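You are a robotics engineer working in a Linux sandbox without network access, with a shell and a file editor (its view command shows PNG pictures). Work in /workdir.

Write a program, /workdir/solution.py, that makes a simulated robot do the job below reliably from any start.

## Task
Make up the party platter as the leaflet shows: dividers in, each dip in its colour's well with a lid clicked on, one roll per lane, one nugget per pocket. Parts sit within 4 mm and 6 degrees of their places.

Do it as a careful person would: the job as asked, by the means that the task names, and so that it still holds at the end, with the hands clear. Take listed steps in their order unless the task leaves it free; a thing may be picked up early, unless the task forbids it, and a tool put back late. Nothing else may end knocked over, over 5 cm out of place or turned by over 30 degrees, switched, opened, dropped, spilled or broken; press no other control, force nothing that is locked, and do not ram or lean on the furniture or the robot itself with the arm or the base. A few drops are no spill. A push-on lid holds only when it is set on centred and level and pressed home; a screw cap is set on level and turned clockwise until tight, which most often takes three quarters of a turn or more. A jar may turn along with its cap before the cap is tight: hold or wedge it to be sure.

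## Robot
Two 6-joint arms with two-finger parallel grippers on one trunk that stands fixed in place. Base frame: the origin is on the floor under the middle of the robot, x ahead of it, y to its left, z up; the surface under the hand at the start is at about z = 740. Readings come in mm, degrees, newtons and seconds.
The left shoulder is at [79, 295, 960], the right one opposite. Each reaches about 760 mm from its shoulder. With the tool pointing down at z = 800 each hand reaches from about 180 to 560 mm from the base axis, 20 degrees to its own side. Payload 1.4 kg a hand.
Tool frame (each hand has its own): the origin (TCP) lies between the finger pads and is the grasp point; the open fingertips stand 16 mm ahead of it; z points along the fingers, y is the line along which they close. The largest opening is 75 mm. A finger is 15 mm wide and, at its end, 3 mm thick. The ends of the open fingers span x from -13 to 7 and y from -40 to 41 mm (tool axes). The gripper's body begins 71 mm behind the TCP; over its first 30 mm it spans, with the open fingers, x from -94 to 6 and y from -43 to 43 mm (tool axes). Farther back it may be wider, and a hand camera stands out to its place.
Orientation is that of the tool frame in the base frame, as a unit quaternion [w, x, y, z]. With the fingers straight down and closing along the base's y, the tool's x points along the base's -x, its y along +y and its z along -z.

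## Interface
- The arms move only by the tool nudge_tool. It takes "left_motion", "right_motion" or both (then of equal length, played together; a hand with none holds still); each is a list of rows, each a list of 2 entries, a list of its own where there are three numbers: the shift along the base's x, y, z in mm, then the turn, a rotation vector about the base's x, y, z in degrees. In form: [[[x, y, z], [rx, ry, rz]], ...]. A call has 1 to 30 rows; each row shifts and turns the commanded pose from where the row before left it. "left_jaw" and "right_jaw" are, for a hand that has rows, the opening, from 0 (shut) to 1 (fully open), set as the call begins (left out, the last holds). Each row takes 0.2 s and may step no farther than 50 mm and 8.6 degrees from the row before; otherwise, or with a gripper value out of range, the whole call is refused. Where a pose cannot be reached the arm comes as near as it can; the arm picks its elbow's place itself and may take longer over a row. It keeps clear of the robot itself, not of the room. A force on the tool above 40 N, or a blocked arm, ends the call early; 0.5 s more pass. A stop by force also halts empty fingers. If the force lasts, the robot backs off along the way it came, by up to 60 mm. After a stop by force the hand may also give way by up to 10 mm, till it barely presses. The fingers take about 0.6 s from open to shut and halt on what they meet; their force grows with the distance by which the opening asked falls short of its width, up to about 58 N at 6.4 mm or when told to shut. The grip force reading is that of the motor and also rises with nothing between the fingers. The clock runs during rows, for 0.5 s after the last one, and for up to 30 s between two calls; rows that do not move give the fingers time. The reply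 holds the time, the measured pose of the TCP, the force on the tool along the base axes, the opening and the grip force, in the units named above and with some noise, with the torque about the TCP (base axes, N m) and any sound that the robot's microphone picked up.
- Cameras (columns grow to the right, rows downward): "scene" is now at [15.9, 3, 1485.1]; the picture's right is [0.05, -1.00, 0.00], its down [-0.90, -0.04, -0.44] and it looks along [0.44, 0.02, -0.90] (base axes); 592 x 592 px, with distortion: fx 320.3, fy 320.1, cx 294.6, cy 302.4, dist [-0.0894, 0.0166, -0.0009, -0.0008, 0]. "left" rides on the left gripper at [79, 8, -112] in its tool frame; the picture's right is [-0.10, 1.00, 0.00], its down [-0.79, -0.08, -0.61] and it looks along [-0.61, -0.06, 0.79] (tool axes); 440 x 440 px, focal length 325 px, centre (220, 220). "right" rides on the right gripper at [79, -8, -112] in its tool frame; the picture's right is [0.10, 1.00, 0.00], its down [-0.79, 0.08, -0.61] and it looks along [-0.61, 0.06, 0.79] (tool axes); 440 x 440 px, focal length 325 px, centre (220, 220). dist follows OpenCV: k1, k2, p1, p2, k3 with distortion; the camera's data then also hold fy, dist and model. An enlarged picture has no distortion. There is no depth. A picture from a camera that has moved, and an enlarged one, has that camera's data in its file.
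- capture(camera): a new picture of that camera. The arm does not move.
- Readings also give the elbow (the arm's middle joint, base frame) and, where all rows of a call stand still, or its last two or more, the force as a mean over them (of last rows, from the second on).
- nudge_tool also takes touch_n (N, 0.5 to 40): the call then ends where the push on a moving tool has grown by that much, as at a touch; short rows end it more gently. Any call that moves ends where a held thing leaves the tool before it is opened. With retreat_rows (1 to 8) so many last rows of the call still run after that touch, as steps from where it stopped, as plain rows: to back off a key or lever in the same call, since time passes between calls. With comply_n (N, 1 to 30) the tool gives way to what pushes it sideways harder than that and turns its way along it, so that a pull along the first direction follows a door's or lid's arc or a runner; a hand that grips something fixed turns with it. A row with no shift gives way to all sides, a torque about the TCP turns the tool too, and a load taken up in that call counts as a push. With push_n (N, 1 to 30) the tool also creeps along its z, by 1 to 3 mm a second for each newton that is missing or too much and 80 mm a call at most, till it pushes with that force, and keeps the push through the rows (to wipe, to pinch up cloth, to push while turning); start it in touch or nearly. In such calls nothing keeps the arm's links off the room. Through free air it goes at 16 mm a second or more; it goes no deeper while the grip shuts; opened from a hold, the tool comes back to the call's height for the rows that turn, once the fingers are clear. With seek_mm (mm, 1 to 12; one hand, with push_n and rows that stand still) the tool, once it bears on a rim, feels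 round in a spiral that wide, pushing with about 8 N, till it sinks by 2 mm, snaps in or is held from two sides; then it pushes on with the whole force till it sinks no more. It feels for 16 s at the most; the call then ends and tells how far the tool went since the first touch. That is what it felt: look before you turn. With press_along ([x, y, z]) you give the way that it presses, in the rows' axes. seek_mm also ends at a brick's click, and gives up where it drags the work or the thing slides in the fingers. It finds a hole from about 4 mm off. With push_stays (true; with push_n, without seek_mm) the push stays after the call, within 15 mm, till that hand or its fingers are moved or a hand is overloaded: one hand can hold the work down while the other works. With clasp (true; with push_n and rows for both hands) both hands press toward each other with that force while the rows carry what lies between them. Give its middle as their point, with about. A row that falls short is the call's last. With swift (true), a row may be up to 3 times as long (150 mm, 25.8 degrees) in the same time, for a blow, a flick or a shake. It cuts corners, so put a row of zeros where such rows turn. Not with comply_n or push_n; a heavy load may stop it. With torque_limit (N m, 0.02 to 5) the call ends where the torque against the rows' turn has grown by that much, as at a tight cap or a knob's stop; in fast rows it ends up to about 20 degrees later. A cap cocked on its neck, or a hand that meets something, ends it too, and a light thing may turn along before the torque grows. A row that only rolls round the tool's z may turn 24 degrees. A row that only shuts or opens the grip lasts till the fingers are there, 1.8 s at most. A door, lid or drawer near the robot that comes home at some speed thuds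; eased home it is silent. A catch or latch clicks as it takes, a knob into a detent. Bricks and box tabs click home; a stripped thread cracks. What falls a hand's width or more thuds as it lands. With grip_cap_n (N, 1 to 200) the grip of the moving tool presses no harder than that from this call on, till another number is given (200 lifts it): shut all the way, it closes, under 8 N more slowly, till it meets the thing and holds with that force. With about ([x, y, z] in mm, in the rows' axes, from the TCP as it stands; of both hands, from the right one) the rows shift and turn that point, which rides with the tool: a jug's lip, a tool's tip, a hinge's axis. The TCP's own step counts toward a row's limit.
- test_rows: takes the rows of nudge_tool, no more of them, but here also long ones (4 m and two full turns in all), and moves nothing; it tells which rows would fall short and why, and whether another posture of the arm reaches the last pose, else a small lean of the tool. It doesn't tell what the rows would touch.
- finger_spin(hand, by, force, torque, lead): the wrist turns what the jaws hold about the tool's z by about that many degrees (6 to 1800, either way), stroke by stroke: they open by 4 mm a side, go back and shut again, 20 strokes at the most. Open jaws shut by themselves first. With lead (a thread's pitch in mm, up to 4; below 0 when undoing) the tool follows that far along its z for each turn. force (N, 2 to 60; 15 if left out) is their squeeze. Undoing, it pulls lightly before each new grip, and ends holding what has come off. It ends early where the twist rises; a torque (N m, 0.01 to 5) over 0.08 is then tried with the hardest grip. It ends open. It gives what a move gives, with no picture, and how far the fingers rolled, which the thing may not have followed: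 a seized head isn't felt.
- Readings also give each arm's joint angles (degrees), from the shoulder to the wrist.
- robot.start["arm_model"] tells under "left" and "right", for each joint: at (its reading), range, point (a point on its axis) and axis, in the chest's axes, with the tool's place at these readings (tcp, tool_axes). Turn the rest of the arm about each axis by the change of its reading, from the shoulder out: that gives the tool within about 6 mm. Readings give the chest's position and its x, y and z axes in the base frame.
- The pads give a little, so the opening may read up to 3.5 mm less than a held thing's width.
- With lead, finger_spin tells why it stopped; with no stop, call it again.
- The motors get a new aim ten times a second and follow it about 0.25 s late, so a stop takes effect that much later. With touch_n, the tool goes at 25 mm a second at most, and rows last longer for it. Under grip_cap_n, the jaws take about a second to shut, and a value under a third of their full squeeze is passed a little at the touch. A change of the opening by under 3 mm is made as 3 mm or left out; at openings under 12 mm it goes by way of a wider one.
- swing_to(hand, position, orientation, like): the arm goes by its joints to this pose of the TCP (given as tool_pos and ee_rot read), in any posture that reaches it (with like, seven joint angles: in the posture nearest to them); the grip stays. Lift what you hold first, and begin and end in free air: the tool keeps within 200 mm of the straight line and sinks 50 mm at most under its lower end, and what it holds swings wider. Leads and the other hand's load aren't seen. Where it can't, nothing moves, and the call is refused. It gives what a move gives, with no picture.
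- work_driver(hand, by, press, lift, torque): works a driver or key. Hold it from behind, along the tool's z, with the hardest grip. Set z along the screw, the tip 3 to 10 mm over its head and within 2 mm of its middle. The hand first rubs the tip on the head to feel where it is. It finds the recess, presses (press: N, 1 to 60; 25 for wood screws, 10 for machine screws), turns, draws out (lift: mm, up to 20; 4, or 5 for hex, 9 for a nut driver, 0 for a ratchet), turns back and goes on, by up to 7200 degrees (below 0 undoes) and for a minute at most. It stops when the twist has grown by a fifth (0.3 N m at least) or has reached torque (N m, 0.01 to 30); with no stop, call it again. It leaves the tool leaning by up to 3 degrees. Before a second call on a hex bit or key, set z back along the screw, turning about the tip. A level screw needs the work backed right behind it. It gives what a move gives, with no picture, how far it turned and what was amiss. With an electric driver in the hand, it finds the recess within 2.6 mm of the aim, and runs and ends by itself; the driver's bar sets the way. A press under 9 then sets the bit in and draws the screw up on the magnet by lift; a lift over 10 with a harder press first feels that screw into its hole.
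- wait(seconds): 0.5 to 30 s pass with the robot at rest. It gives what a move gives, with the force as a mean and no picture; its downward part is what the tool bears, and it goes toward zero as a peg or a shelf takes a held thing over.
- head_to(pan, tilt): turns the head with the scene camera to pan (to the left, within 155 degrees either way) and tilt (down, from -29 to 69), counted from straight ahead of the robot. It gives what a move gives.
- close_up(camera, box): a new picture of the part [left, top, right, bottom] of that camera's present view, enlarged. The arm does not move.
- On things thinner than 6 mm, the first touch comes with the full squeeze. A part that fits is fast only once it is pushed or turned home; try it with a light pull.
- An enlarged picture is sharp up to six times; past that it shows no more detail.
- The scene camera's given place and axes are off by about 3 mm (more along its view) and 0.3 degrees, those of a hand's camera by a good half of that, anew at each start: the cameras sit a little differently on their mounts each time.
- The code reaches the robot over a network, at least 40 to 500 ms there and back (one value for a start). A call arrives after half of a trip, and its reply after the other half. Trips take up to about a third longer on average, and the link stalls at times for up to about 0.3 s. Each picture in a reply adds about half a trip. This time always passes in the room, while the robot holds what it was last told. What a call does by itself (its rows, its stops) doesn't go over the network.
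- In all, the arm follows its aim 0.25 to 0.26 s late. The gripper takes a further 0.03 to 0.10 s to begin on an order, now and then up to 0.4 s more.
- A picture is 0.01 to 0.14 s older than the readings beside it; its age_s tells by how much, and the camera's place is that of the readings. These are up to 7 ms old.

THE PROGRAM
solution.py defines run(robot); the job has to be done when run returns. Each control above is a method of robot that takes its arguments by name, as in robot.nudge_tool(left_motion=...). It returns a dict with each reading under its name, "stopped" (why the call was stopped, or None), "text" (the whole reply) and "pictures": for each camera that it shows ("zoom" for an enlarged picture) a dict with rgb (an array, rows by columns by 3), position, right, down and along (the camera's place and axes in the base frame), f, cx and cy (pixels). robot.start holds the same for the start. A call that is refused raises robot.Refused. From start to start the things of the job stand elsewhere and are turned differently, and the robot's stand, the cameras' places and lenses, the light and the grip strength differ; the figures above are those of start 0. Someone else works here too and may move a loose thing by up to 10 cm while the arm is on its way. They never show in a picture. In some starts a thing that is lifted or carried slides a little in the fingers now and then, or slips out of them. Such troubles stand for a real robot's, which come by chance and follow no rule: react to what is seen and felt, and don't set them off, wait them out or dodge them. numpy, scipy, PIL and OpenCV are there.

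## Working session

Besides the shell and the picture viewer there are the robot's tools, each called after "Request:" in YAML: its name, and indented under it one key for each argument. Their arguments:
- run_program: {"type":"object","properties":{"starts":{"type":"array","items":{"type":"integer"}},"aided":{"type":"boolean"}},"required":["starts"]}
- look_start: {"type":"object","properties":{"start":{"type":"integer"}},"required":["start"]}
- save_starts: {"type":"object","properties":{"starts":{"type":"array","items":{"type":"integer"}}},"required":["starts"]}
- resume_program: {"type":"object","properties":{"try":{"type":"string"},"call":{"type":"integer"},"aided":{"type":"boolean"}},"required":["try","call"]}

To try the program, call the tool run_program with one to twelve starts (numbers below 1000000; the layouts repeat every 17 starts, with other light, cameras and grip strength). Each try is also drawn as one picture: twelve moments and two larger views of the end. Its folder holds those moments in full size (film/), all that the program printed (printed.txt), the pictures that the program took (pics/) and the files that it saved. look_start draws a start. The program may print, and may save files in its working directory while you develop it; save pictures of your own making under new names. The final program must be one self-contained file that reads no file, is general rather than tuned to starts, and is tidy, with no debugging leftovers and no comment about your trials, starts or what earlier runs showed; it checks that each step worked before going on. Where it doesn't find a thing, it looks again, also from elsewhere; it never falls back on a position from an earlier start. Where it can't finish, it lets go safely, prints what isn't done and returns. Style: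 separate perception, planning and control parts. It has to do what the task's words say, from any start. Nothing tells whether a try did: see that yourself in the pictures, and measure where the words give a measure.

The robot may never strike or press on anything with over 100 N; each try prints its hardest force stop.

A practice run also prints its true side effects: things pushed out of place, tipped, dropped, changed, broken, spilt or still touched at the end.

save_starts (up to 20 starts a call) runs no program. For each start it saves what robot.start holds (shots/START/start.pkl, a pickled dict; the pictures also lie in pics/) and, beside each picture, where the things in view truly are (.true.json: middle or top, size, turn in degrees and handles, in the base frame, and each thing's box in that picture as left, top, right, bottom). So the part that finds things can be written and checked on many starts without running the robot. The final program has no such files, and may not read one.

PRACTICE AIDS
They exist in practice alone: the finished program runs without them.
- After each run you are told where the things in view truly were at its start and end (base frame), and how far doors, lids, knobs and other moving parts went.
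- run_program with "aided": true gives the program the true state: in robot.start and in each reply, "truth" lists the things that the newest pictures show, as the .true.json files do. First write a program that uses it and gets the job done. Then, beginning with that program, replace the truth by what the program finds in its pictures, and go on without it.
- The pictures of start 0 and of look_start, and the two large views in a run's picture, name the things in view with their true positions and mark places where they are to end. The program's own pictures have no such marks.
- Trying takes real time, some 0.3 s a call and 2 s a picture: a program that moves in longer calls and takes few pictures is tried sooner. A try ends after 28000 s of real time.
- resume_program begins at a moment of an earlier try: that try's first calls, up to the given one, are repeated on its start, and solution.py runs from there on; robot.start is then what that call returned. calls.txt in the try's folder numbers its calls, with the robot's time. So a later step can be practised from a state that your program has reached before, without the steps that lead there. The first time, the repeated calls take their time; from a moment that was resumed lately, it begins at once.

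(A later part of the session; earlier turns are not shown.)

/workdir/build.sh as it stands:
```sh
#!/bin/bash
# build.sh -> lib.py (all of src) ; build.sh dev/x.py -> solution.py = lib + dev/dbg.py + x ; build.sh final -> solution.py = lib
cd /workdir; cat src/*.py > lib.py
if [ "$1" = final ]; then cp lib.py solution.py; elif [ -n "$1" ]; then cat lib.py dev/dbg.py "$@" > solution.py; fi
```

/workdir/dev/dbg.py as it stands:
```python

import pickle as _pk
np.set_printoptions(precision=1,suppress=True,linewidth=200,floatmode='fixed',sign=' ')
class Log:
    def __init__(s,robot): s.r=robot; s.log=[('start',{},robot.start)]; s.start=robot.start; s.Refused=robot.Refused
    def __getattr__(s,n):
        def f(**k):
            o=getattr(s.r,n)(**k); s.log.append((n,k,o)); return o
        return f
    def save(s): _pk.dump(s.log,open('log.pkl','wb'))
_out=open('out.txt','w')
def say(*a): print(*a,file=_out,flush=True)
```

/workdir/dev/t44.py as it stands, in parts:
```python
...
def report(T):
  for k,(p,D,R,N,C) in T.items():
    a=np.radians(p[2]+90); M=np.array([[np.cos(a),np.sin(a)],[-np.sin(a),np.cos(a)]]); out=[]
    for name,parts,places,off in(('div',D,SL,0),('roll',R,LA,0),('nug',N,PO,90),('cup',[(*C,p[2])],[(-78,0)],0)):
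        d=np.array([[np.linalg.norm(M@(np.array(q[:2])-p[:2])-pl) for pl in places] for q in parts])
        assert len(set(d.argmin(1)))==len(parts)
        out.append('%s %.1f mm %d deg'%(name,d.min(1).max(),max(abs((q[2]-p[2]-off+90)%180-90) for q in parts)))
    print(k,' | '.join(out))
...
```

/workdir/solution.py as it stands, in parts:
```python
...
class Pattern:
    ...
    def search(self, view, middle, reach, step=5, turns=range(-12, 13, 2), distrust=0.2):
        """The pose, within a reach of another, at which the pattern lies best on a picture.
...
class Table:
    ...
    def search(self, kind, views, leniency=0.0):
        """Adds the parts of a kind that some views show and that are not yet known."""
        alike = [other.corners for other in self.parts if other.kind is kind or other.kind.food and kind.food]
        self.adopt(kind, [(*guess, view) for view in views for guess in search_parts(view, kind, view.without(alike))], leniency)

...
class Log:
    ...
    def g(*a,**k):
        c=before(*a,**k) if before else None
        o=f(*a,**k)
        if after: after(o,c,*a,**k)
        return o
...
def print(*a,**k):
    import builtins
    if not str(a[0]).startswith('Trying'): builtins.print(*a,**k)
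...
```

```bash
cd /workdir; cat dev/x20.py; python3 - <<'E'
import glob,re,numpy as np,collections
D=collections.defaultdict(list)
for f in sorted(glob.glob('/workdir/runs/0[4-7]*/out.txt')):
    src=open(f.replace('out.txt','solution.py')).read()
    cap=re.search(r'ROLL_HULL, \(47, 5\), ([\d.]+)',src)
    if not cap: continue
    kind=None
    for l in open(f):
        m=re.search(r'MOVE (\w) (\w+)\(.* g(\d+)/(\d+)/',l)
        if m: kind=m.group(2); g=int(m.group(4))-int(m.group(3))
        m=re.search(r'shut ([\d.]+) ([-\d.]+)',l)
        if m and kind=='roll': D[cap.group(1),3*round(g/3)].append(float(m.group(2)))
for k in sorted(D):
    v=np.array(D[k]); print(k,len(v),np.percentile(v,[10,50,90]).round(1),np.sort(v)[-4:])
E
```

```text
def run(robot):
    job=Job(robot); job.get_ready(); T=job.table; H=job.hands
    used=[]; seed=int(abs(robot.start['left_tool_pos'][0])*10); rng=np.random.default_rng(seed)
    ways=[(42.6,1.6),(43.1,1.6),(42.6,1.9),(33.6,1.6),(42.2,1.6),(36.6,1.6)]
    for k in range(6):
        P=Planner(T)
        ms=[m for m in (P.direct(p,p.pose,p.pose,6) for p in T.parts_of(ROLL) if p not in used) if m]
        if not ms: continue
        m=min(ms,key=lambda m:m.cost); used.append(m.part); arm=job.arms[m.hand]; part=m.part
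        target,cap=ways[(k+seed)%len(ways)]
        def go(rows,gap,**kw):
            kw[arm.hand+'_jaw']=gap/75
            arm.call([arm.STILL]*rows,**kw)
            return arm.gap,arm.squeeze,int(bool(arm.reply['stopped']))
        try:
            H.approach(m,0.2); Planner(T).still_possible(m)
            tool,tips=part.pose@m.grip,[[0,0,FINGER_TIP]]
            arm.trim_gap(target)
            arm.come_down(tool,way_out(tool),part.corners[:,2].max()-apply(tool,tips)[0,2],tips,2)
            H.clear_tips(arm,24,44); tool=arm.pose; bad=0
            for rep in range(110):
                g=arm.gap; r=go(9,0,grip_cap_n=cap)
                say('R',k,rep,target,cap,g,*r)
                bad=bad+1 if r[1]<0.6 or r[0]+r[1]/1.3<25.5 else 0
                go(3,target)
                if bad==3: break
                if rep%15==14: arm.glide(tool,3,2)
                arm.glide(shifted(tool,tool[:3,1]*rng.uniform(-1.5,1.5)),3,1)
            arm.back_off(hovering(tool,part.corners[:,2].min()))
        except Setback as e: say('setback',e)
('1.6', 6) 9 [1.1 1.4 3.7] [1.5 1.8 3.4 5.1]
('1.6', 9) 12 [1.3 2.3 3.4] [3.  3.1 3.4 3.5]
('1.6', 15) 52 [1.2 2.  4. ] [4.1 4.1 4.2 5.2]
('2.5', 6) 20 [2.1 4.3 5.5] [5.4 5.4 6.4 6.7]
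('2.5', 9) 18 [1.8 2.7 5. ] [4.7 4.9 5.2 5.4]
('2.5', 15) 416 [1.7 2.7 5.6] [6.7 6.7 7.  7.1]
```

```bash
cd /workdir; python3 - <<'E'
import glob,re,numpy as np,collections
D=collections.defaultdict(list)
for f in sorted(glob.glob('/workdir/runs/0[56]*/out.txt')):
    for l in open(f):
        p=l.split()
        if p and p[0]=='R' and len(p)==9:
            try: D[p[3],p[4]].append([float(x) for x in p[5:8]])
            except: pass
for k in sorted(D):
    v=np.array(D[k]); 
    if len(v)>100: print(k,len(v),np.median(v[:,0]),np.percentile(v[:,2],[10,50,90,99]).round(1),(v[:,2]>6).sum(),(v[:,2]>7).sum())
E
```

```text
('0', '1.6') 1392 44.2 [1.2 2.  3.6 4.6] 4 1
('0', '2.5') 1052 44.2 [1.8 4.2 6.1 9.3] 115 26
('24.0', '2.5') 389 44.1 [0.5 2.3 5.5 6.9] 19 3
('25.2', '2.5') 659 44.0 [1.5 2.3 4.8 5.6] 1 1
('25.4', '2.5') 652 44.2 [1.5 2.2 4.9 5.7] 3 1
('33.6', '1.6') 466 33.6 [1.2 3.1 4.7 6.1] 6 0
('36.6', '1.6') 413 36.5 [1.1 3.6 5.4 6.3] 9 1
('42.2', '1.6') 481 42.2 [1.1 2.1 4.8 6. ] 5 0
('42.6', '1.6') 279 42.6 [1.1 3.7 5.1 6.2] 7 1
('42.6', '1.9') 303 42.6 [1.6 3.8 5.5 6.5] 12 2
('43.1', '1.6') 462 43.1 [1.7 3.7 5.2 6.3] 10 0
```

```bash
cd /workdir; ./build.sh dev/trace.py; cat dev/t44.py
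```

```text
import numpy as np
T={
1013:((450,34,-90),[(451,-8,-90),(451,76,-90)],[(430,139,-90),(510,141,-90),(547,141,-91),(470,139,-91),(392,139,-91),(353,139,-90)],[(527,-103,180),(374,-101,180),(530,-45,-179),(451,-101,-3),(451,-45,180),(372,-44,-178)],(372,34)),
1014:((384,-8,-89),[(384,-50,-89),(383,34,-89)],[(284,96,90),(363,97,-89),(480,100,-89),(324,95,-89),(441,99,-89),(402,97,-89)],[(465,-142,-177),(385,-86,-178),(464,-84,-177),(309,-144,-175),(387,-144,1),(309,-88,-179)],(306,-10)),
1015:((440,-21,-89),[(441,-64,-89),(439,21,-89)],[(339,84,91),(538,85,-90),(496,86,-88),(418,84,91),(458,84,-89),(378,83,-90)],[(522,-154,-177),(442,-159,177),(442,-98,-177),(521,-99,178),(365,-159,3),(365,-100,-179)],(362,-24)),
1016:((417,22,-89),[(417,64,-89),(418,-20,-89)],[(357,127,-90),(396,128,-89),(513,130,-90),(434,128,-89),(474,128,-89),(317,125,90)],[(419,-56,-179),(498,-112,-1),(341,-114,-178),(421,-113,0),(339,-56,-1),(498,-55,-179)],(339,21)),
1017:((352,107,-85),[(356,65,-85),(348,149,-85)],[(441,221,-87),(326,211,-85),(364,215,-85),(286,207,-85),(404,218,-85),(245,204,-86)],[(282,21,-176),(365,-28,-174),(286,-35,3),(438,37,-172),(443,-20,-173),(360,29,4)],(274,100)),
1018:((450,-66,-90),[(450,-24,-90),(450,-108,-90)],[(390,39,-92),(510,40,-90),(550,40,-91),(430,38,-90),(471,39,-90),(352,40,-90)],[(530,-202,180),(452,-201,-176),(374,-203,0),(530,-144,-179),(374,-143,1),(451,-144,-1)],(373,-66)),
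1019:((376,31,-88),[(374,73,-88),(376,-11,-88)],[(273,134,-90),(314,133,-89),(391,137,-89),(470,139,-88),(353,135,-88),(432,137,-88)],[(302,-49,-176),(303,-106,3),(379,-47,-177),(455,-46,-1),(378,-105,2),(460,-102,-177)],(298,28)),
1020:((350,-16,-90),[(351,-58,-90),(350,26,-90)],[(250,90,-90),(407,90,90),(447,90,-90),(291,89,-90),(369,89,-90),(328,88,-90)],[(350,-94,-178),(429,-153,-180),(428,-93,-178),(274,-152,-1),(273,-94,-180),(348,-152,-179)],(272,-17)),
1021:((409,-13,-90),[(409,29,-90),(408,-55,-90)],[(348,92,90),(508,92,-91),(428,93,-91),(468,92,-91),(387,93,-90),(310,93,-90)],[(486,-148,-178),(331,-149,-179),(410,-148,-1),(487,-93,179),(409,-92,178),(330,-91,1)],(331,-14)),
1022:((350,34,-90),[(349,76,-90),(349,-8,-90)],[(252,140,-90),(290,139,-91),(447,141,-90),(332,140,-90),(370,138,-91),(407,140,-90)],[(349,-44,-177),(350,-102,179),(273,-102,-177),(428,-44,-2),(428,-101,1),(272,-45,-3)],(271,33))}
SL=[(0,42.4),(0,-42.4)]; LA=[(s*x,106) for x in(19.7,59.2,98.6) for s in(1,-1)]; PO=[(x,y) for x in(-78,0,78) for y in(-78,-136)]
def report(T):
  for k,(p,D,R,N,C) in T.items():
    a=np.radians(p[2]+90); M=np.array([[np.cos(a),np.sin(a)],[-np.sin(a),np.cos(a)]]); out=[]
    for name,parts,places,off in(('div',D,SL,0),('roll',R,LA,0),('nug',N,PO,90),('cup',[(*C,p[2])],[(-78,0)],0)):
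        d=np.array([[np.linalg.norm(M@(np.array(q[:2])-p[:2])-pl) for pl in places] for q in parts])
        assert len(set(d.argmin(1)))==len(parts)
        out.append('%s %.1f mm %d deg'%(name,d.min(1).max(),max(abs((q[2]-p[2]-off+90)%180-90) for q in parts)))
    print(k,' | '.join(out))
if __name__=='__main__': report(T)
```

Request:
run_program:
  starts: [1025,1030,1031,1032,1033,1034,1035,1036,1037,1038]

```text
start 1025: the program ran to its end; ended at 1540 s after 697 calls; force stops 0; side effects: none; picture: runs/071_start1025/film.png
truly, at the start (base frame, mm): party platter middle [342.0, 49.0, 755.0], turned -89.0 degrees; platter divider middle [345.0, -343.0, 767.0], turned -90.0 degrees; platter divider middle [345.0, -389.0, 767.0], turned -90.0 degrees; golden spring roll middle [179.0, 472.0, 760.0], turned 108.0 degrees; golden spring roll middle [241.0, 430.0, 760.0], turned -88.0 degrees; golden spring roll middle [299.0, 428.0, 760.0], turned -85.0 degrees; golden spring roll middle [356.0, 438.0, 760.0], turned -89.0 degrees; golden spring roll middle [415.0, 435.0, 760.0], turned -84.0 degrees; golden spring roll middle [531.0, 482.0, 752.0], turned 119.0 degrees; golden nugget middle [192.0, 290.0, 759.0], turned -81.0 degrees; golden nugget middle [249.0, 301.0, 759.0], turned -92.0 degrees; golden nugget middle [307.0, 297.0, 759.0], turned 96.0 degrees; golden nugget middle [365.0, 309.0, 759.0], turned -83.0 degrees; golden nugget middle [472.0, 347.0, 759.0], turned -7.0 degrees; golden nugget middle [563.0, 336.0, 751.0], turned 159.0 degrees; chilli dip cup middle [335.0, -189.0, 764.0], turned -90.0 degrees
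truly, at the end (base frame, mm): party platter middle [342.0, 49.0, 755.0], turned -89.0 degrees; platter divider middle [341.0, 90.0, 765.0], turned -89.0 degrees; platter divider middle [342.0, 7.0, 765.0], turned -89.0 degrees; golden spring roll middle [240.0, 152.0, 758.0], turned -90.0 degrees; golden spring roll middle [280.0, 153.0, 758.0], turned -90.0 degrees; golden spring roll middle [397.0, 156.0, 758.0], turned -89.0 degrees; golden spring roll middle [321.0, 153.0, 758.0], turned -89.0 degrees; golden spring roll middle [438.0, 156.0, 758.0], turned -89.0 degrees; golden spring roll middle [358.0, 155.0, 758.0], turned 90.0 degrees; golden nugget middle [266.0, -32.0, 757.0], turned -1.0 degrees; golden nugget middle [341.0, -30.0, 757.0], turned -178.0 degrees; golden nugget middle [266.0, -90.0, 757.0], turned -179.0 degrees; golden nugget middle [344.0, -88.0, 757.0], turned -1.0 degrees; golden nugget middle [420.0, -85.0, 757.0], turned 2.0 degrees; golden nugget middle [421.0, -29.0, 757.0], turned 180.0 degrees; chilli dip cup middle [263.0, 47.0, 762.0], turned -88.0 degrees
The platter is made up.

start 1030: the program ran to its end; ended at 1635 s after 764 calls; force stops 0; side effects: none; picture: runs/071_start1030/film.png
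truly, at the start (base frame, mm): party platter middle [450.0, 34.0, 755.0], turned -90.0 degrees; platter divider middle [433.0, -354.0, 767.0], turned -90.0 degrees; platter divider middle [433.0, -400.0, 767.0], turned -90.0 degrees; golden spring roll middle [300.0, 401.0, 760.0], turned -87.0 degrees; golden spring roll middle [358.0, 407.0, 760.0], turned -92.0 degrees; golden spring roll middle [416.0, 401.0, 760.0], turned -89.0 degrees; golden spring roll middle [474.0, 407.0, 760.0], turned -93.0 degrees; golden spring roll middle [532.0, 401.0, 760.0], turned -88.0 degrees; golden spring roll middle [618.0, 489.0, 758.0], turned -119.0 degrees; golden nugget middle [286.0, 274.0, 759.0], turned -74.0 degrees; golden nugget middle [358.0, 278.0, 759.0], turned -96.0 degrees; golden nugget middle [416.0, 270.0, 759.0], turned 92.0 degrees; golden nugget middle [474.0, 278.0, 759.0], turned -87.0 degrees; golden nugget middle [632.0, 368.0, 754.0], turned -92.0 degrees; golden nugget middle [630.0, 299.0, 756.0], turned 89.0 degrees; chilli dip cup middle [423.0, -200.0, 764.0], turned -90.0 degrees
truly, at the end (base frame, mm): party platter middle [450.0, 34.0, 755.0], turned -90.0 degrees; platter divider middle [450.0, -8.0, 765.0], turned -90.0 degrees; platter divider middle [450.0, 76.0, 765.0], turned -90.0 degrees; golden spring roll middle [432.0, 139.0, 758.0], turned -90.0 degrees; golden spring roll middle [509.0, 140.0, 758.0], turned -90.0 degrees; golden spring roll middle [549.0, 140.0, 758.0], turned -90.0 degrees; golden spring roll middle [471.0, 140.0, 758.0], turned -90.0 degrees; golden spring roll middle [390.0, 140.0, 758.0], turned -91.0 degrees; golden spring roll middle [350.0, 140.0, 758.0], turned 88.0 degrees; golden nugget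 middle [528.0, -103.0, 757.0], turned -180.0 degrees; golden nugget middle [374.0, -102.0, 757.0], turned 179.0 degrees; golden nugget middle [530.0, -46.0, 757.0], turned 178.0 degrees; golden nugget middle [452.0, -101.0, 757.0], turned -2.0 degrees; golden nugget middle [449.0, -44.0, 757.0], turned 179.0 degrees; golden nugget middle [372.0, -44.0, 757.0], turned -179.0 degrees; chilli dip cup middle [372.0, 34.0, 762.0], turned -90.0 degrees
The platter is made up.

start 1031: the program ran to its end; ended at 1579 s after 737 calls; force stops 0; side effects: none; picture: runs/071_start1031/film.png
truly, at the start (base frame, mm): party platter middle [384.0, -8.0, 755.0], turned -89.0 degrees; platter divider middle [393.0, -404.0, 767.0], turned -90.0 degrees; platter divider middle [393.0, -450.0, 767.0], turned -90.0 degrees; golden spring roll middle [229.0, 432.0, 760.0], turned -102.0 degrees; golden spring roll middle [301.0, 379.0, 760.0], turned -94.0 degrees; golden spring roll middle [361.0, 333.0, 760.0], turned -88.0 degrees; golden spring roll middle [416.0, 375.0, 760.0], turned -95.0 degrees; golden spring roll middle [474.0, 367.0, 760.0], turned -90.0 degrees; golden spring roll middle [532.0, 370.0, 760.0], turned -93.0 degrees; golden nugget middle [226.0, 218.0, 759.0], turned -81.0 degrees; golden nugget middle [225.0, 299.0, 759.0], turned 108.0 degrees; golden nugget middle [354.0, 240.0, 759.0], turned 90.0 degrees; golden nugget middle [412.0, 246.0, 759.0], turned -89.0 degrees; golden nugget middle [525.0, 243.0, 759.0], turned -63.0 degrees; golden nugget middle [702.0, 308.0, 751.0], turned -4.0 degrees; chilli dip cup middle [344.0, -248.0, 764.0], turned 55.0 degrees
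truly, at the end (base frame, mm): party platter middle [384.0, -8.0, 755.0], turned -89.0 degrees; platter divider middle [383.0, 34.0, 765.0], turned -89.0 degrees; platter divider middle [385.0, -50.0, 765.0], turned -89.0 degrees; golden spring roll middle [283.0, 96.0, 758.0], turned 90.0 degrees; golden spring roll middle [364.0, 97.0, 758.0], turned -89.0 degrees; golden spring roll middle [481.0, 99.0, 758.0], turned -89.0 degrees; golden spring roll middle [324.0, 96.0, 758.0], turned -89.0 degrees; golden spring roll middle [442.0, 98.0, 758.0], turned -89.0 degrees; golden spring roll middle [402.0, 98.0, 758.0], turned -89.0 degrees; golden nugget middle [466.0, -141.0, 757.0], turned -177.0 degrees; golden nugget middle [387.0, -87.0, 757.0], turned -177.0 degrees; golden nugget middle [309.0, -144.0, 757.0], turned 1.0 degrees; golden nugget middle [465.0, -87.0, 757.0], turned 0.0 degrees; golden nugget middle [388.0, -145.0, 757.0], turned 2.0 degrees; golden nugget middle [308.0, -88.0, 757.0], turned 180.0 degrees; chilli dip cup middle [306.0, -10.0, 762.0], turned 57.0 degrees
The platter is made up.

start 1032: the program ran to its end; ended at 1554 s after 760 calls; force stops 0; side effects: none; picture: runs/071_start1032/film.png
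truly, at the start (base frame, mm): party platter middle [440.0, -22.0, 755.0], turned -89.0 degrees; platter divider middle [390.0, -408.0, 767.0], turned -90.0 degrees; platter divider middle [390.0, -454.0, 767.0], turned -90.0 degrees; golden spring roll middle [226.0, 399.0, 760.0], turned 99.0 degrees; golden spring roll middle [306.0, 413.0, 760.0], turned -91.0 degrees; golden spring roll middle [350.0, 353.0, 760.0], turned -90.0 degrees; golden spring roll middle [399.0, 391.0, 760.0], turned 92.0 degrees; golden spring roll middle [466.0, 352.0, 760.0], turned -89.0 degrees; golden spring roll middle [524.0, 358.0, 760.0], turned -92.0 degrees; golden nugget middle [233.0, 223.0, 759.0], turned -86.0 degrees; golden nugget middle [291.0, 231.0, 759.0], turned -97.0 degrees; golden nugget middle [354.0, 247.0, 759.0], turned 89.0 degrees; golden nugget middle [407.0, 230.0, 759.0], turned -88.0 degrees; golden nugget middle [489.0, 200.0, 759.0], turned -84.0 degrees; golden nugget middle [654.0, 242.0, 751.0], turned -153.0 degrees; chilli dip cup middle [382.0, -254.0, 764.0], turned -90.0 degrees
truly, at the end (base frame, mm): party platter middle [440.0, -22.0, 755.0], turned -89.0 degrees; platter divider middle [439.0, 20.0, 765.0], turned -89.0 degrees; platter divider middle [441.0, -64.0, 765.0], turned -89.0 degrees; golden spring roll middle [338.0, 82.0, 758.0], turned 89.0 degrees; golden spring roll middle [537.0, 87.0, 758.0], turned -90.0 degrees; golden spring roll middle [497.0, 86.0, 758.0], turned -90.0 degrees; golden spring roll middle [418.0, 84.0, 758.0], turned 91.0 degrees; golden spring roll middle [459.0, 84.0, 758.0], turned -89.0 degrees; golden spring roll middle [380.0, 82.0, 758.0], turned -90.0 degrees; golden nugget middle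 [521.0, -155.0, 757.0], turned -177.0 degrees; golden nugget middle [443.0, -157.0, 757.0], turned -177.0 degrees; golden nugget middle [521.0, -99.0, 757.0], turned 1.0 degrees; golden nugget middle [443.0, -98.0, 757.0], turned -3.0 degrees; golden nugget middle [363.0, -160.0, 757.0], turned 2.0 degrees; golden nugget middle [364.0, -100.0, 757.0], turned -178.0 degrees; chilli dip cup middle [362.0, -24.0, 762.0], turned -89.0 degrees
The platter is made up.

start 1033: the program ran to its end; ended at 1778 s after 849 calls; force stops 0; side effects: none; picture: runs/071_start1033/film.png
truly, at the start (base frame, mm): party platter middle [417.0, 22.0, 755.0], turned -89.0 degrees; platter divider middle [394.0, -362.0, 767.0], turned -90.0 degrees; platter divider middle [394.0, -408.0, 767.0], turned -90.0 degrees; golden spring roll middle [225.0, 450.0, 760.0], turned -84.0 degrees; golden spring roll middle [291.0, 421.0, 760.0], turned -91.0 degrees; golden spring roll middle [349.0, 416.0, 760.0], turned -88.0 degrees; golden spring roll middle [407.0, 423.0, 760.0], turned -92.0 degrees; golden spring roll middle [465.0, 418.0, 760.0], turned -87.0 degrees; golden spring roll middle [570.0, 486.0, 752.0], turned 106.0 degrees; golden nugget middle [217.0, 322.0, 759.0], turned 99.0 degrees; golden nugget middle [289.0, 271.0, 759.0], turned 15.0 degrees; golden nugget middle [351.0, 285.0, 759.0], turned 93.0 degrees; golden nugget middle [409.0, 294.0, 759.0], turned -86.0 degrees; golden nugget middle [600.0, 341.0, 751.0], turned 116.0 degrees; chilli dip cup middle [383.0, -208.0, 764.0], turned -90.0 degrees; mustard dip cup middle [483.0, -272.0, 764.0], turned 19.0 degrees
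truly, at the end (base frame, mm): party platter middle [417.0, 22.0, 755.0], turned -89.0 degrees; platter divider middle [418.0, -20.0, 765.0], turned -89.0 degrees; platter divider middle [416.0, 64.0, 765.0], turned -89.0 degrees; golden spring roll middle [357.0, 127.0, 758.0], turned -90.0 degrees; golden spring roll middle [396.0, 127.0, 758.0], turned -89.0 degrees; golden spring roll middle [512.0, 129.0, 758.0], turned -90.0 degrees; golden spring roll middle [434.0, 129.0, 758.0], turned -90.0 degrees; golden spring roll middle [474.0, 129.0, 758.0], turned -90.0 degrees; golden spring roll middle [317.0, 126.0, 758.0], turned 91.0 degrees; golden nugget middle [418.0, -55.0, 757.0], turned -177.0 degrees; golden nugget middle [499.0, -113.0, 757.0], turned -2.0 degrees; golden nugget middle [418.0, -113.0, 757.0], turned -176.0 degrees; golden nugget middle [340.0, -115.0, 757.0], turned 0.0 degrees; golden nugget middle [338.0, -56.0, 757.0], turned -2.0 degrees; golden nugget middle [498.0, -54.0, 757.0], turned -179.0 degrees; chilli dip cup middle [339.0, 20.0, 762.0], turned -90.0 degrees
The platter is made up.

start 1034: the program ran to its end; ended at 1983 s after 817 calls; force stops 0; side effects: none; picture: runs/071_start1034/film.png
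truly, at the start (base frame, mm): party platter middle [352.0, 108.0, 755.0], turned -85.0 degrees; platter divider middle [345.0, -293.0, 767.0], turned -90.0 degrees; platter divider middle [345.0, -339.0, 767.0], turned -90.0 degrees; golden spring roll middle [192.0, 492.0, 760.0], turned -85.0 degrees; golden spring roll middle [250.0, 500.0, 760.0], turned -90.0 degrees; golden spring roll middle [308.0, 496.0, 760.0], turned -87.0 degrees; golden spring roll middle [366.0, 503.0, 760.0], turned -91.0 degrees; golden spring roll middle [424.0, 499.0, 760.0], turned -86.0 degrees; golden spring roll middle [482.0, 507.0, 760.0], turned -89.0 degrees; golden nugget middle [178.0, 354.0, 759.0], turned -97.0 degrees; golden nugget middle [254.0, 371.0, 759.0], turned -94.0 degrees; golden nugget middle [312.0, 365.0, 759.0], turned 94.0 degrees; golden nugget middle [370.0, 374.0, 759.0], turned -85.0 degrees; golden nugget middle [428.0, 342.0, 759.0], turned -101.0 degrees; golden nugget middle [579.0, 420.0, 751.0], turned 125.0 degrees; chilli dip cup middle [352.0, -155.0, 764.0], turned 84.0 degrees
truly, at the end (base frame, mm): party platter middle [352.0, 108.0, 755.0], turned -85.0 degrees; platter divider middle [348.0, 149.0, 765.0], turned -85.0 degrees; platter divider middle [356.0, 66.0, 765.0], turned -85.0 degrees; golden spring roll middle [442.0, 221.0, 758.0], turned -87.0 degrees; golden spring roll middle [326.0, 211.0, 758.0], turned -85.0 degrees; golden spring roll middle [362.0, 215.0, 758.0], turned -85.0 degrees; golden spring roll middle [286.0, 208.0, 758.0], turned -85.0 degrees; golden spring roll middle [403.0, 217.0, 758.0], turned -86.0 degrees; golden spring roll middle [245.0, 205.0, 758.0], turned -85.0 degrees; golden nugget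 middle [281.0, 23.0, 757.0], turned -176.0 degrees; golden nugget middle [366.0, -28.0, 757.0], turned -173.0 degrees; golden nugget middle [438.0, 37.0, 757.0], turned -173.0 degrees; golden nugget middle [286.0, -34.0, 757.0], turned 6.0 degrees; golden nugget middle [444.0, -20.0, 757.0], turned -175.0 degrees; golden nugget middle [360.0, 30.0, 757.0], turned 3.0 degrees; chilli dip cup middle [274.0, 100.0, 762.0], turned 86.0 degrees
The platter is made up.

start 1035: the program ran to its end; ended at 1962 s after 814 calls; force stops 0; side effects: none; picture: runs/071_start1035/film.png
truly, at the start (base frame, mm): party platter middle [450.0, -66.0, 755.0], turned -90.0 degrees; platter divider middle [430.0, -460.0, 767.0], turned -88.0 degrees; platter divider middle [432.0, -506.0, 767.0], turned -88.0 degrees; golden spring roll middle [300.0, 301.0, 760.0], turned -87.0 degrees; golden spring roll middle [358.0, 307.0, 760.0], turned -92.0 degrees; golden spring roll middle [416.0, 301.0, 760.0], turned -89.0 degrees; golden spring roll middle [474.0, 307.0, 760.0], turned -93.0 degrees; golden spring roll middle [532.0, 301.0, 760.0], turned -88.0 degrees; golden spring roll middle [590.0, 307.0, 760.0], turned -91.0 degrees; golden nugget middle [296.0, 156.0, 759.0], turned -96.0 degrees; golden nugget middle [358.0, 178.0, 759.0], turned -96.0 degrees; golden nugget middle [416.0, 170.0, 759.0], turned 92.0 degrees; golden nugget middle [474.0, 178.0, 759.0], turned -87.0 degrees; golden nugget middle [554.0, 203.0, 759.0], turned -66.0 degrees; golden nugget middle [683.0, 249.0, 751.0], turned -34.0 degrees; chilli dip cup middle [413.0, -306.0, 764.0], turned -88.0 degrees
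truly, at the end (base frame, mm): party platter middle [450.0, -66.0, 755.0], turned -90.0 degrees; platter divider middle [450.0, -108.0, 765.0], turned -90.0 degrees; platter divider middle [451.0, -24.0, 765.0], turned -90.0 degrees; golden spring roll middle [389.0, 40.0, 758.0], turned -92.0 degrees; golden spring roll middle [510.0, 40.0, 758.0], turned -90.0 degrees; golden spring roll middle [548.0, 39.0, 758.0], turned -91.0 degrees; golden spring roll middle [430.0, 38.0, 758.0], turned -90.0 degrees; golden spring roll middle [471.0, 38.0, 758.0], turned -90.0 degrees; golden spring roll middle [352.0, 38.0, 758.0], turned -91.0 degrees; golden nugget middle [529.0, -203.0, 757.0], turned -179.0 degrees; golden nugget middle [450.0, -201.0, 757.0], turned -176.0 degrees; golden nugget middle [373.0, -203.0, 757.0], turned 1.0 degrees; golden nugget middle [530.0, -143.0, 757.0], turned -178.0 degrees; golden nugget middle [451.0, -143.0, 757.0], turned -178.0 degrees; golden nugget middle [374.0, -143.0, 757.0], turned -1.0 degrees; chilli dip cup middle [373.0, -66.0, 762.0], turned -87.0 degrees
The platter is made up.

start 1036: the program ran to its end; ended at 1629 s after 762 calls; force stops 0; side effects: none; picture: runs/071_start1036/film.png
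truly, at the start (base frame, mm): party platter middle [376.0, 31.0, 755.0], turned -88.0 degrees; platter divider middle [327.0, -355.0, 767.0], turned -89.0 degrees; platter divider middle [328.0, -401.0, 767.0], turned -89.0 degrees; golden spring roll middle [243.0, 420.0, 760.0], turned -88.0 degrees; golden spring roll middle [302.0, 418.0, 760.0], turned -85.0 degrees; golden spring roll middle [359.0, 429.0, 760.0], turned -89.0 degrees; golden spring roll middle [417.0, 427.0, 760.0], turned -84.0 degrees; golden spring roll middle [475.0, 437.0, 760.0], turned -87.0 degrees; golden nugget middle [184.0, 327.0, 759.0], turned 95.0 degrees; golden nugget middle [249.0, 280.0, 759.0], turned -83.0 degrees; golden nugget middle [312.0, 288.0, 759.0], turned 96.0 degrees; golden nugget middle [369.0, 300.0, 759.0], turned -83.0 degrees; golden nugget middle [417.0, 338.0, 759.0], turned -81.0 degrees; golden nugget middle [507.0, 341.0, 759.0], turned 121.0 degrees; chilli dip cup middle [314.0, -201.0, 764.0], turned -89.0 degrees; mustard dip cup middle [493.0, -303.0, 764.0], turned 9.0 degrees
truly, at the end (base frame, mm): party platter middle [376.0, 31.0, 755.0], turned -88.0 degrees; platter divider middle [377.0, -11.0, 765.0], turned -88.0 degrees; platter divider middle [374.0, 73.0, 765.0], turned -88.0 degrees; golden spring roll middle [272.0, 133.0, 758.0], turned 89.0 degrees; golden spring roll middle [311.0, 135.0, 758.0], turned -90.0 degrees; golden spring roll middle [392.0, 136.0, 758.0], turned -88.0 degrees; golden spring roll middle [471.0, 139.0, 758.0], turned -88.0 degrees; golden spring roll middle [355.0, 134.0, 758.0], turned -88.0 degrees; golden spring roll middle [433.0, 138.0, 758.0], turned -88.0 degrees; golden nugget middle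 [300.0, -50.0, 757.0], turned -176.0 degrees; golden nugget middle [381.0, -105.0, 757.0], turned -1.0 degrees; golden nugget middle [379.0, -49.0, 757.0], turned -178.0 degrees; golden nugget middle [456.0, -46.0, 757.0], turned -1.0 degrees; golden nugget middle [303.0, -107.0, 757.0], turned 3.0 degrees; golden nugget middle [460.0, -103.0, 757.0], turned -177.0 degrees; chilli dip cup middle [297.0, 28.0, 762.0], turned -87.0 degrees
The platter is made up.

start 1037: the program ran to its end; ended at 1996 s after 905 calls; force stops 0; side effects: none; picture: runs/071_start1037/film.png
truly, at the start (base frame, mm): party platter middle [350.0, -16.0, 755.0], turned -90.0 degrees; platter divider middle [345.0, -393.0, 767.0], turned -90.0 degrees; platter divider middle [345.0, -439.0, 767.0], turned -90.0 degrees; golden spring roll middle [177.0, 400.0, 760.0], turned 90.0 degrees; golden spring roll middle [239.0, 393.0, 760.0], turned 90.0 degrees; golden spring roll middle [316.0, 351.0, 760.0], turned -89.0 degrees; golden spring roll middle [374.0, 357.0, 760.0], turned -93.0 degrees; golden spring roll middle [432.0, 351.0, 760.0], turned -88.0 degrees; golden spring roll middle [490.0, 357.0, 760.0], turned -91.0 degrees; golden nugget middle [217.0, 282.0, 759.0], turned -3.0 degrees; golden nugget middle [254.0, 195.0, 759.0], turned -100.0 degrees; golden nugget middle [316.0, 220.0, 759.0], turned 92.0 degrees; golden nugget middle [374.0, 228.0, 759.0], turned -87.0 degrees; golden nugget middle [626.0, 238.0, 751.0], turned -133.0 degrees; golden nugget middle [490.0, 228.0, 759.0], turned -94.0 degrees; chilli dip cup middle [335.0, -239.0, 764.0], turned -90.0 degrees
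truly, at the end (base frame, mm): party platter middle [350.0, -16.0, 755.0], turned -90.0 degrees; platter divider middle [349.0, 26.0, 765.0], turned -90.0 degrees; platter divider middle [351.0, -58.0, 765.0], turned -90.0 degrees; golden spring roll middle [251.0, 90.0, 758.0], turned -90.0 degrees; golden spring roll middle [407.0, 90.0, 758.0], turned 90.0 degrees; golden spring roll middle [368.0, 91.0, 758.0], turned -91.0 degrees; golden spring roll middle [290.0, 90.0, 758.0], turned -91.0 degrees; golden spring roll middle [329.0, 89.0, 758.0], turned -90.0 degrees; golden spring roll middle [447.0, 90.0, 758.0], turned -90.0 degrees; golden nugget middle [351.0, -94.0, 757.0], turned -180.0 degrees; golden nugget middle [427.0, -154.0, 757.0], turned 180.0 degrees; golden nugget middle [274.0, -152.0, 757.0], turned -177.0 degrees; golden nugget middle [429.0, -94.0, 757.0], turned 2.0 degrees; golden nugget middle [273.0, -95.0, 757.0], turned 179.0 degrees; golden nugget middle [349.0, -151.0, 757.0], turned -180.0 degrees; chilli dip cup middle [272.0, -16.0, 762.0], turned -90.0 degrees
The platter is made up.

start 1038: the program ran to its end; ended at 1582 s after 737 calls; force stops 0; side effects: none; picture: runs/071_start1038/film.png
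truly, at the start (base frame, mm): party platter middle [409.0, -13.0, 755.0], turned -90.0 degrees; platter divider middle [445.0, -393.0, 767.0], turned -90.0 degrees; platter divider middle [445.0, -439.0, 767.0], turned -90.0 degrees; golden spring roll middle [294.0, 422.0, 760.0], turned 90.0 degrees; golden spring roll middle [342.0, 377.0, 760.0], turned -91.0 degrees; golden spring roll middle [400.0, 372.0, 760.0], turned -88.0 degrees; golden spring roll middle [458.0, 380.0, 760.0], turned -92.0 degrees; golden spring roll middle [516.0, 375.0, 760.0], turned -87.0 degrees; golden spring roll middle [595.0, 431.0, 760.0], turned 0.0 degrees; golden nugget middle [287.0, 238.0, 759.0], turned -84.0 degrees; golden nugget middle [401.0, 244.0, 759.0], turned -124.0 degrees; golden nugget middle [584.0, 375.0, 759.0], turned 2.0 degrees; golden nugget middle [461.0, 251.0, 759.0], turned -86.0 degrees; golden nugget middle [548.0, 245.0, 759.0], turned 143.0 degrees; golden nugget middle [753.0, 226.0, 751.0], turned 60.0 degrees; chilli dip cup middle [477.0, -246.0, 764.0], turned -152.0 degrees
truly, at the end (base frame, mm): party platter middle [409.0, -13.0, 755.0], turned -90.0 degrees; platter divider middle [409.0, -56.0, 765.0], turned -90.0 degrees; platter divider middle [408.0, 29.0, 765.0], turned -90.0 degrees; golden spring roll middle [349.0, 93.0, 758.0], turned 89.0 degrees; golden spring roll middle [509.0, 92.0, 758.0], turned -91.0 degrees; golden spring roll middle [428.0, 93.0, 758.0], turned -91.0 degrees; golden spring roll middle [467.0, 92.0, 758.0], turned -90.0 degrees; golden spring roll middle [389.0, 93.0, 758.0], turned -90.0 degrees; golden spring roll middle [311.0, 93.0, 758.0], turned -90.0 degrees; golden nugget middle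 [488.0, -150.0, 757.0], turned 178.0 degrees; golden nugget middle [332.0, -151.0, 757.0], turned -178.0 degrees; golden nugget middle [408.0, -151.0, 757.0], turned -2.0 degrees; golden nugget middle [486.0, -91.0, 757.0], turned -1.0 degrees; golden nugget middle [409.0, -92.0, 757.0], turned 178.0 degrees; golden nugget middle [331.0, -92.0, 757.0], turned -1.0 degrees; chilli dip cup middle [331.0, -14.0, 762.0], turned -151.0 degrees
The platter is made up.
```

```bash
cd /workdir; for d in runs/071_*; do echo "== $d"; grep -n "SETBACK\|EASE\|JAM\|gone\|gap short\|reply" $d/out.txt | cut -c1-170 | head -12; done; cd dev; python3 - <<'E'
from t44 import report
T={
1025:((342,49,-89),[(341,90,-89),(342,7,-89)],[(240,152,-90),(280,153,-90),(397,156,-89),(321,153,-89),(438,156,-89),(358,155,90)],[(266,-32,-1),(341,-30,-178),(266,-90,-179),(344,-88,-1),(420,-85,2),(421,-29,180)],(263,47)),
1030:((450,34,-90),[(450,-8,-90),(450,76,-90)],[(432,139,-90),(509,140,-90),(549,140,-90),(471,140,-90),(390,140,-91),(350,140,88)],[(528,-103,180),(374,-102,179),(530,-46,178),(452,-101,-2),(449,-44,179),(372,-44,-179)],(372,34)),
1031:((384,-8,-89),[(383,34,-89),(385,-50,-89)],[(283,96,90),(364,97,-89),(481,99,-89),(324,96,-89),(442,98,-89),(402,98,-89)],[(466,-141,-177),(387,-87,-177),(309,-144,1),(465,-87,0),(388,-145,2),(308,-88,180)],(306,-10)),
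1032:((440,-22,-89),[(439,20,-89),(441,-64,-89)],[(338,82,89),(537,87,-90),(497,86,-90),(418,84,91),(459,84,-89),(380,82,-90)],[(521,-155,-177),(443,-157,-177),(521,-99,1),(443,-98,-3),(363,-160,2),(364,-100,-178)],(362,-24)),
1033:((417,22,-89),[(418,-20,-89),(416,64,-89)],[(357,127,-90),(396,127,-89),(512,129,-90),(434,129,-90),(474,129,-90),(317,126,91)],[(418,-55,-177),(499,-113,-2),(418,-113,-176),(340,-115,0),(338,-56,-2),(498,-54,-179)],(339,20)),
1034:((352,108,-85),[(348,149,-85),(356,66,-85)],[(442,221,-87),(326,211,-85),(362,215,-85),(286,208,-85),(403,217,-86),(245,205,-85)],[(281,23,-176),(366,-28,-173),(438,37,-173),(286,-34,6),(444,-20,-175),(360,30,3)],(274,100)),
1035:((450,-66,-90),[(450,-108,-90),(451,-24,-90)],[(389,40,-92),(510,40,-90),(548,39,-91),(430,38,-90),(471,38,-90),(352,38,-91)],[(529,-203,-179),(450,-201,-176),(373,-203,1),(530,-143,-178),(451,-143,-178),(374,-143,-1)],(373,-66)),
1036:((376,31,-88),[(377,-11,-88),(374,73,-88)],[(272,133,89),(311,135,-90),(392,136,-88),(471,139,-88),(355,134,-88),(433,138,-88)],[(300,-50,-176),(381,-105,-1),(379,-49,-178),(456,-46,-1),(303,-107,3),(460,-103,-177)],(297,28)),
1037:((350,-16,-90),[(349,26,-90),(351,-58,-90)],[(251,90,-90),(407,90,90),(368,91,-91),(290,90,-91),(329,89,-90),(447,90,-90)],[(351,-94,180),(427,-154,180),(274,-152,-177),(429,-94,2),(273,-95,179),(349,-151,180)],(272,-16)),
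1038:((409,-13,-90),[(409,-56,-90),(408,29,-90)],[(349,93,89),(509,92,-91),(428,93,-91),(467,92,-90),(389,93,-90),(311,93,-90)],[(488,-150,178),(332,-151,-178),(408,-151,-2),(486,-91,-1),(409,-92,178),(331,-92,-1)],(331,-14))}
report(T)
E
```

```text
== runs/071_start1025
8:  down #60 7 miss [ 0.4  0.9 22.6  0.2 -0.0 -0.0] JAM
10:  down #74 9 miss [ 0.4  0.4 22.4  0.3 -0.1  0.1] JAM
48:#224 SETBACK the fingers missed the lid (120, 120)
49:  gone #229 [('lid', array([ 396.2, -263.4,  751.6]))]
101:  EASE #409 #410 [-0.2 -0.2  0.8]
== runs/071_start1030
8:  down #55 6 miss [ 0.2  1.0 23.3  0.3 -0.0  0.1] JAM
== runs/071_start1031
44:#201 SETBACK the right arm was stopped: stopped in row 8 (right hand): the held thing left the tool; the commanded pose is now the measured one (120, 120)
== runs/071_start1032
56:  reply #233 {'heard': 'snap'}
63:  down #255 7 miss [ 0.3  0.5  4.5  0.1 -0.1 -0.0] JAM
== runs/071_start1033
8:  down #56 6 miss [ 0.9  1.7 24.4  0.4 -0.4  0.2] JAM
67:  down #294 8 miss [ 2.5  2.3  4.4  0.6 -0.6  0.0] JAM
69:  down #304 7 miss [ 3.1  4.3  4.6  0.9 -0.8 -0.0] JAM
71:  down #314 7 miss [ 4.2  4.0  5.1  1.1 -0.8  0.0] JAM
73:  down #324 7 miss [ 3.1  4.0  4.8  0.9 -0.7 -0.0] JAM
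75:  down #335 8 miss [ 3.3  3.6  5.0  1.1 -0.8 -0.1] JAM
77:  down #346 8 miss [ 3.4  3.5  5.0  0.9 -0.7  0.0] JAM
== runs/071_start1034
16:  gone #108 [('dip', array([ 348.9,  113.8,  762.3]))]
18:  gone #115 [('dip', array([ 535.8, -190.5,  762.6]))]
28:#143 SETBACK the dip is not where it was (22, 73)
29:  gone #148 [('dip', array([ 535.9, -191.0,  762.7]))]
48:#197 SETBACK the right arm was stopped: stopped in row 6 (right hand): the held thing left the tool; the commanded pose is now the measured one (65, 79)
71:  down #282 8 miss [ 1.6 -0.6  4.9 -0.2 -0.4  0.0] JAM
73:  down #292 7 miss [ 2.2 -1.4  4.0 -0.4 -0.4 -0.0] JAM
76:#305 SETBACK the lid is not where it was put (48, 120)
90:  down #353 7 miss [ 0.9 -0.4  5.9 -0.1  0.0  0.0] JAM
92:  down #363 7 miss [ 1.2 -1.4  4.2 -0.3 -0.2 -0.0] JAM
97:#378 SETBACK the lid is not where it was (48, 120)
105:  reply #403 {'heard': 'snap'}
== runs/071_start1035
56:  reply #252 {'heard': 'snap'}
== runs/071_start1036
189:  gone #731 [('nugget', array([ 238.0,  330.5,  759.0]))]
== runs/071_start1037
56:  reply #269 {'heard': 'snap'}
== runs/071_start1038
65:  down #273 7 miss [-0.2  0.5  5.1  0.1  0.1  0.1] JAM
67:  down #283 7 miss [-0.4  0.6  5.0  0.1  0.1  0.1] JAM
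69:  down #293 7 miss [ 0.0  1.7  4.2  0.3 -0.1 -0.1] JAM
72:  reply #303 {'heard': 'snap'}
175:#672 SETBACK the fingers missed the nugget (57, 67)
1025 div 1.4 mm 0 deg | roll 2.3 mm 1 deg | nug 2.6 mm 2 deg | cup 1.2 mm 0 deg
1030 div 0.4 mm 0 deg | roll 2.0 mm 2 deg | nug 2.8 mm 2 deg | cup 0.0 mm 0 deg
1031 div 0.5 mm 0 deg | roll 1.7 mm 1 deg | nug 2.9 mm 2 deg | cup 0.6 mm 0 deg
1032 div 0.5 mm 0 deg | roll 1.6 mm 2 deg | nug 2.6 mm 4 deg | cup 0.6 mm 0 deg
1033 div 0.5 mm 0 deg | roll 1.9 mm 1 deg | nug 2.7 mm 3 deg | cup 0.6 mm 0 deg
1034 div 1.3 mm 0 deg | roll 3.0 mm 2 deg | nug 2.5 mm 2 deg | cup 1.2 mm 0 deg
1035 div 1.1 mm 0 deg | roll 2.4 mm 2 deg | nug 2.2 mm 4 deg | cup 1.0 mm 0 deg
1036 div 0.6 mm 0 deg | roll 3.3 mm 3 deg | nug 2.1 mm 3 deg | cup 1.1 mm 0 deg
1037 div 1.1 mm 0 deg | roll 2.2 mm 1 deg | nug 2.2 mm 3 deg | cup 0.0 mm 0 deg
1038 div 1.1 mm 0 deg | roll 1.7 mm 1 deg | nug 2.2 mm 2 deg | cup 1.0 mm 0 deg
```

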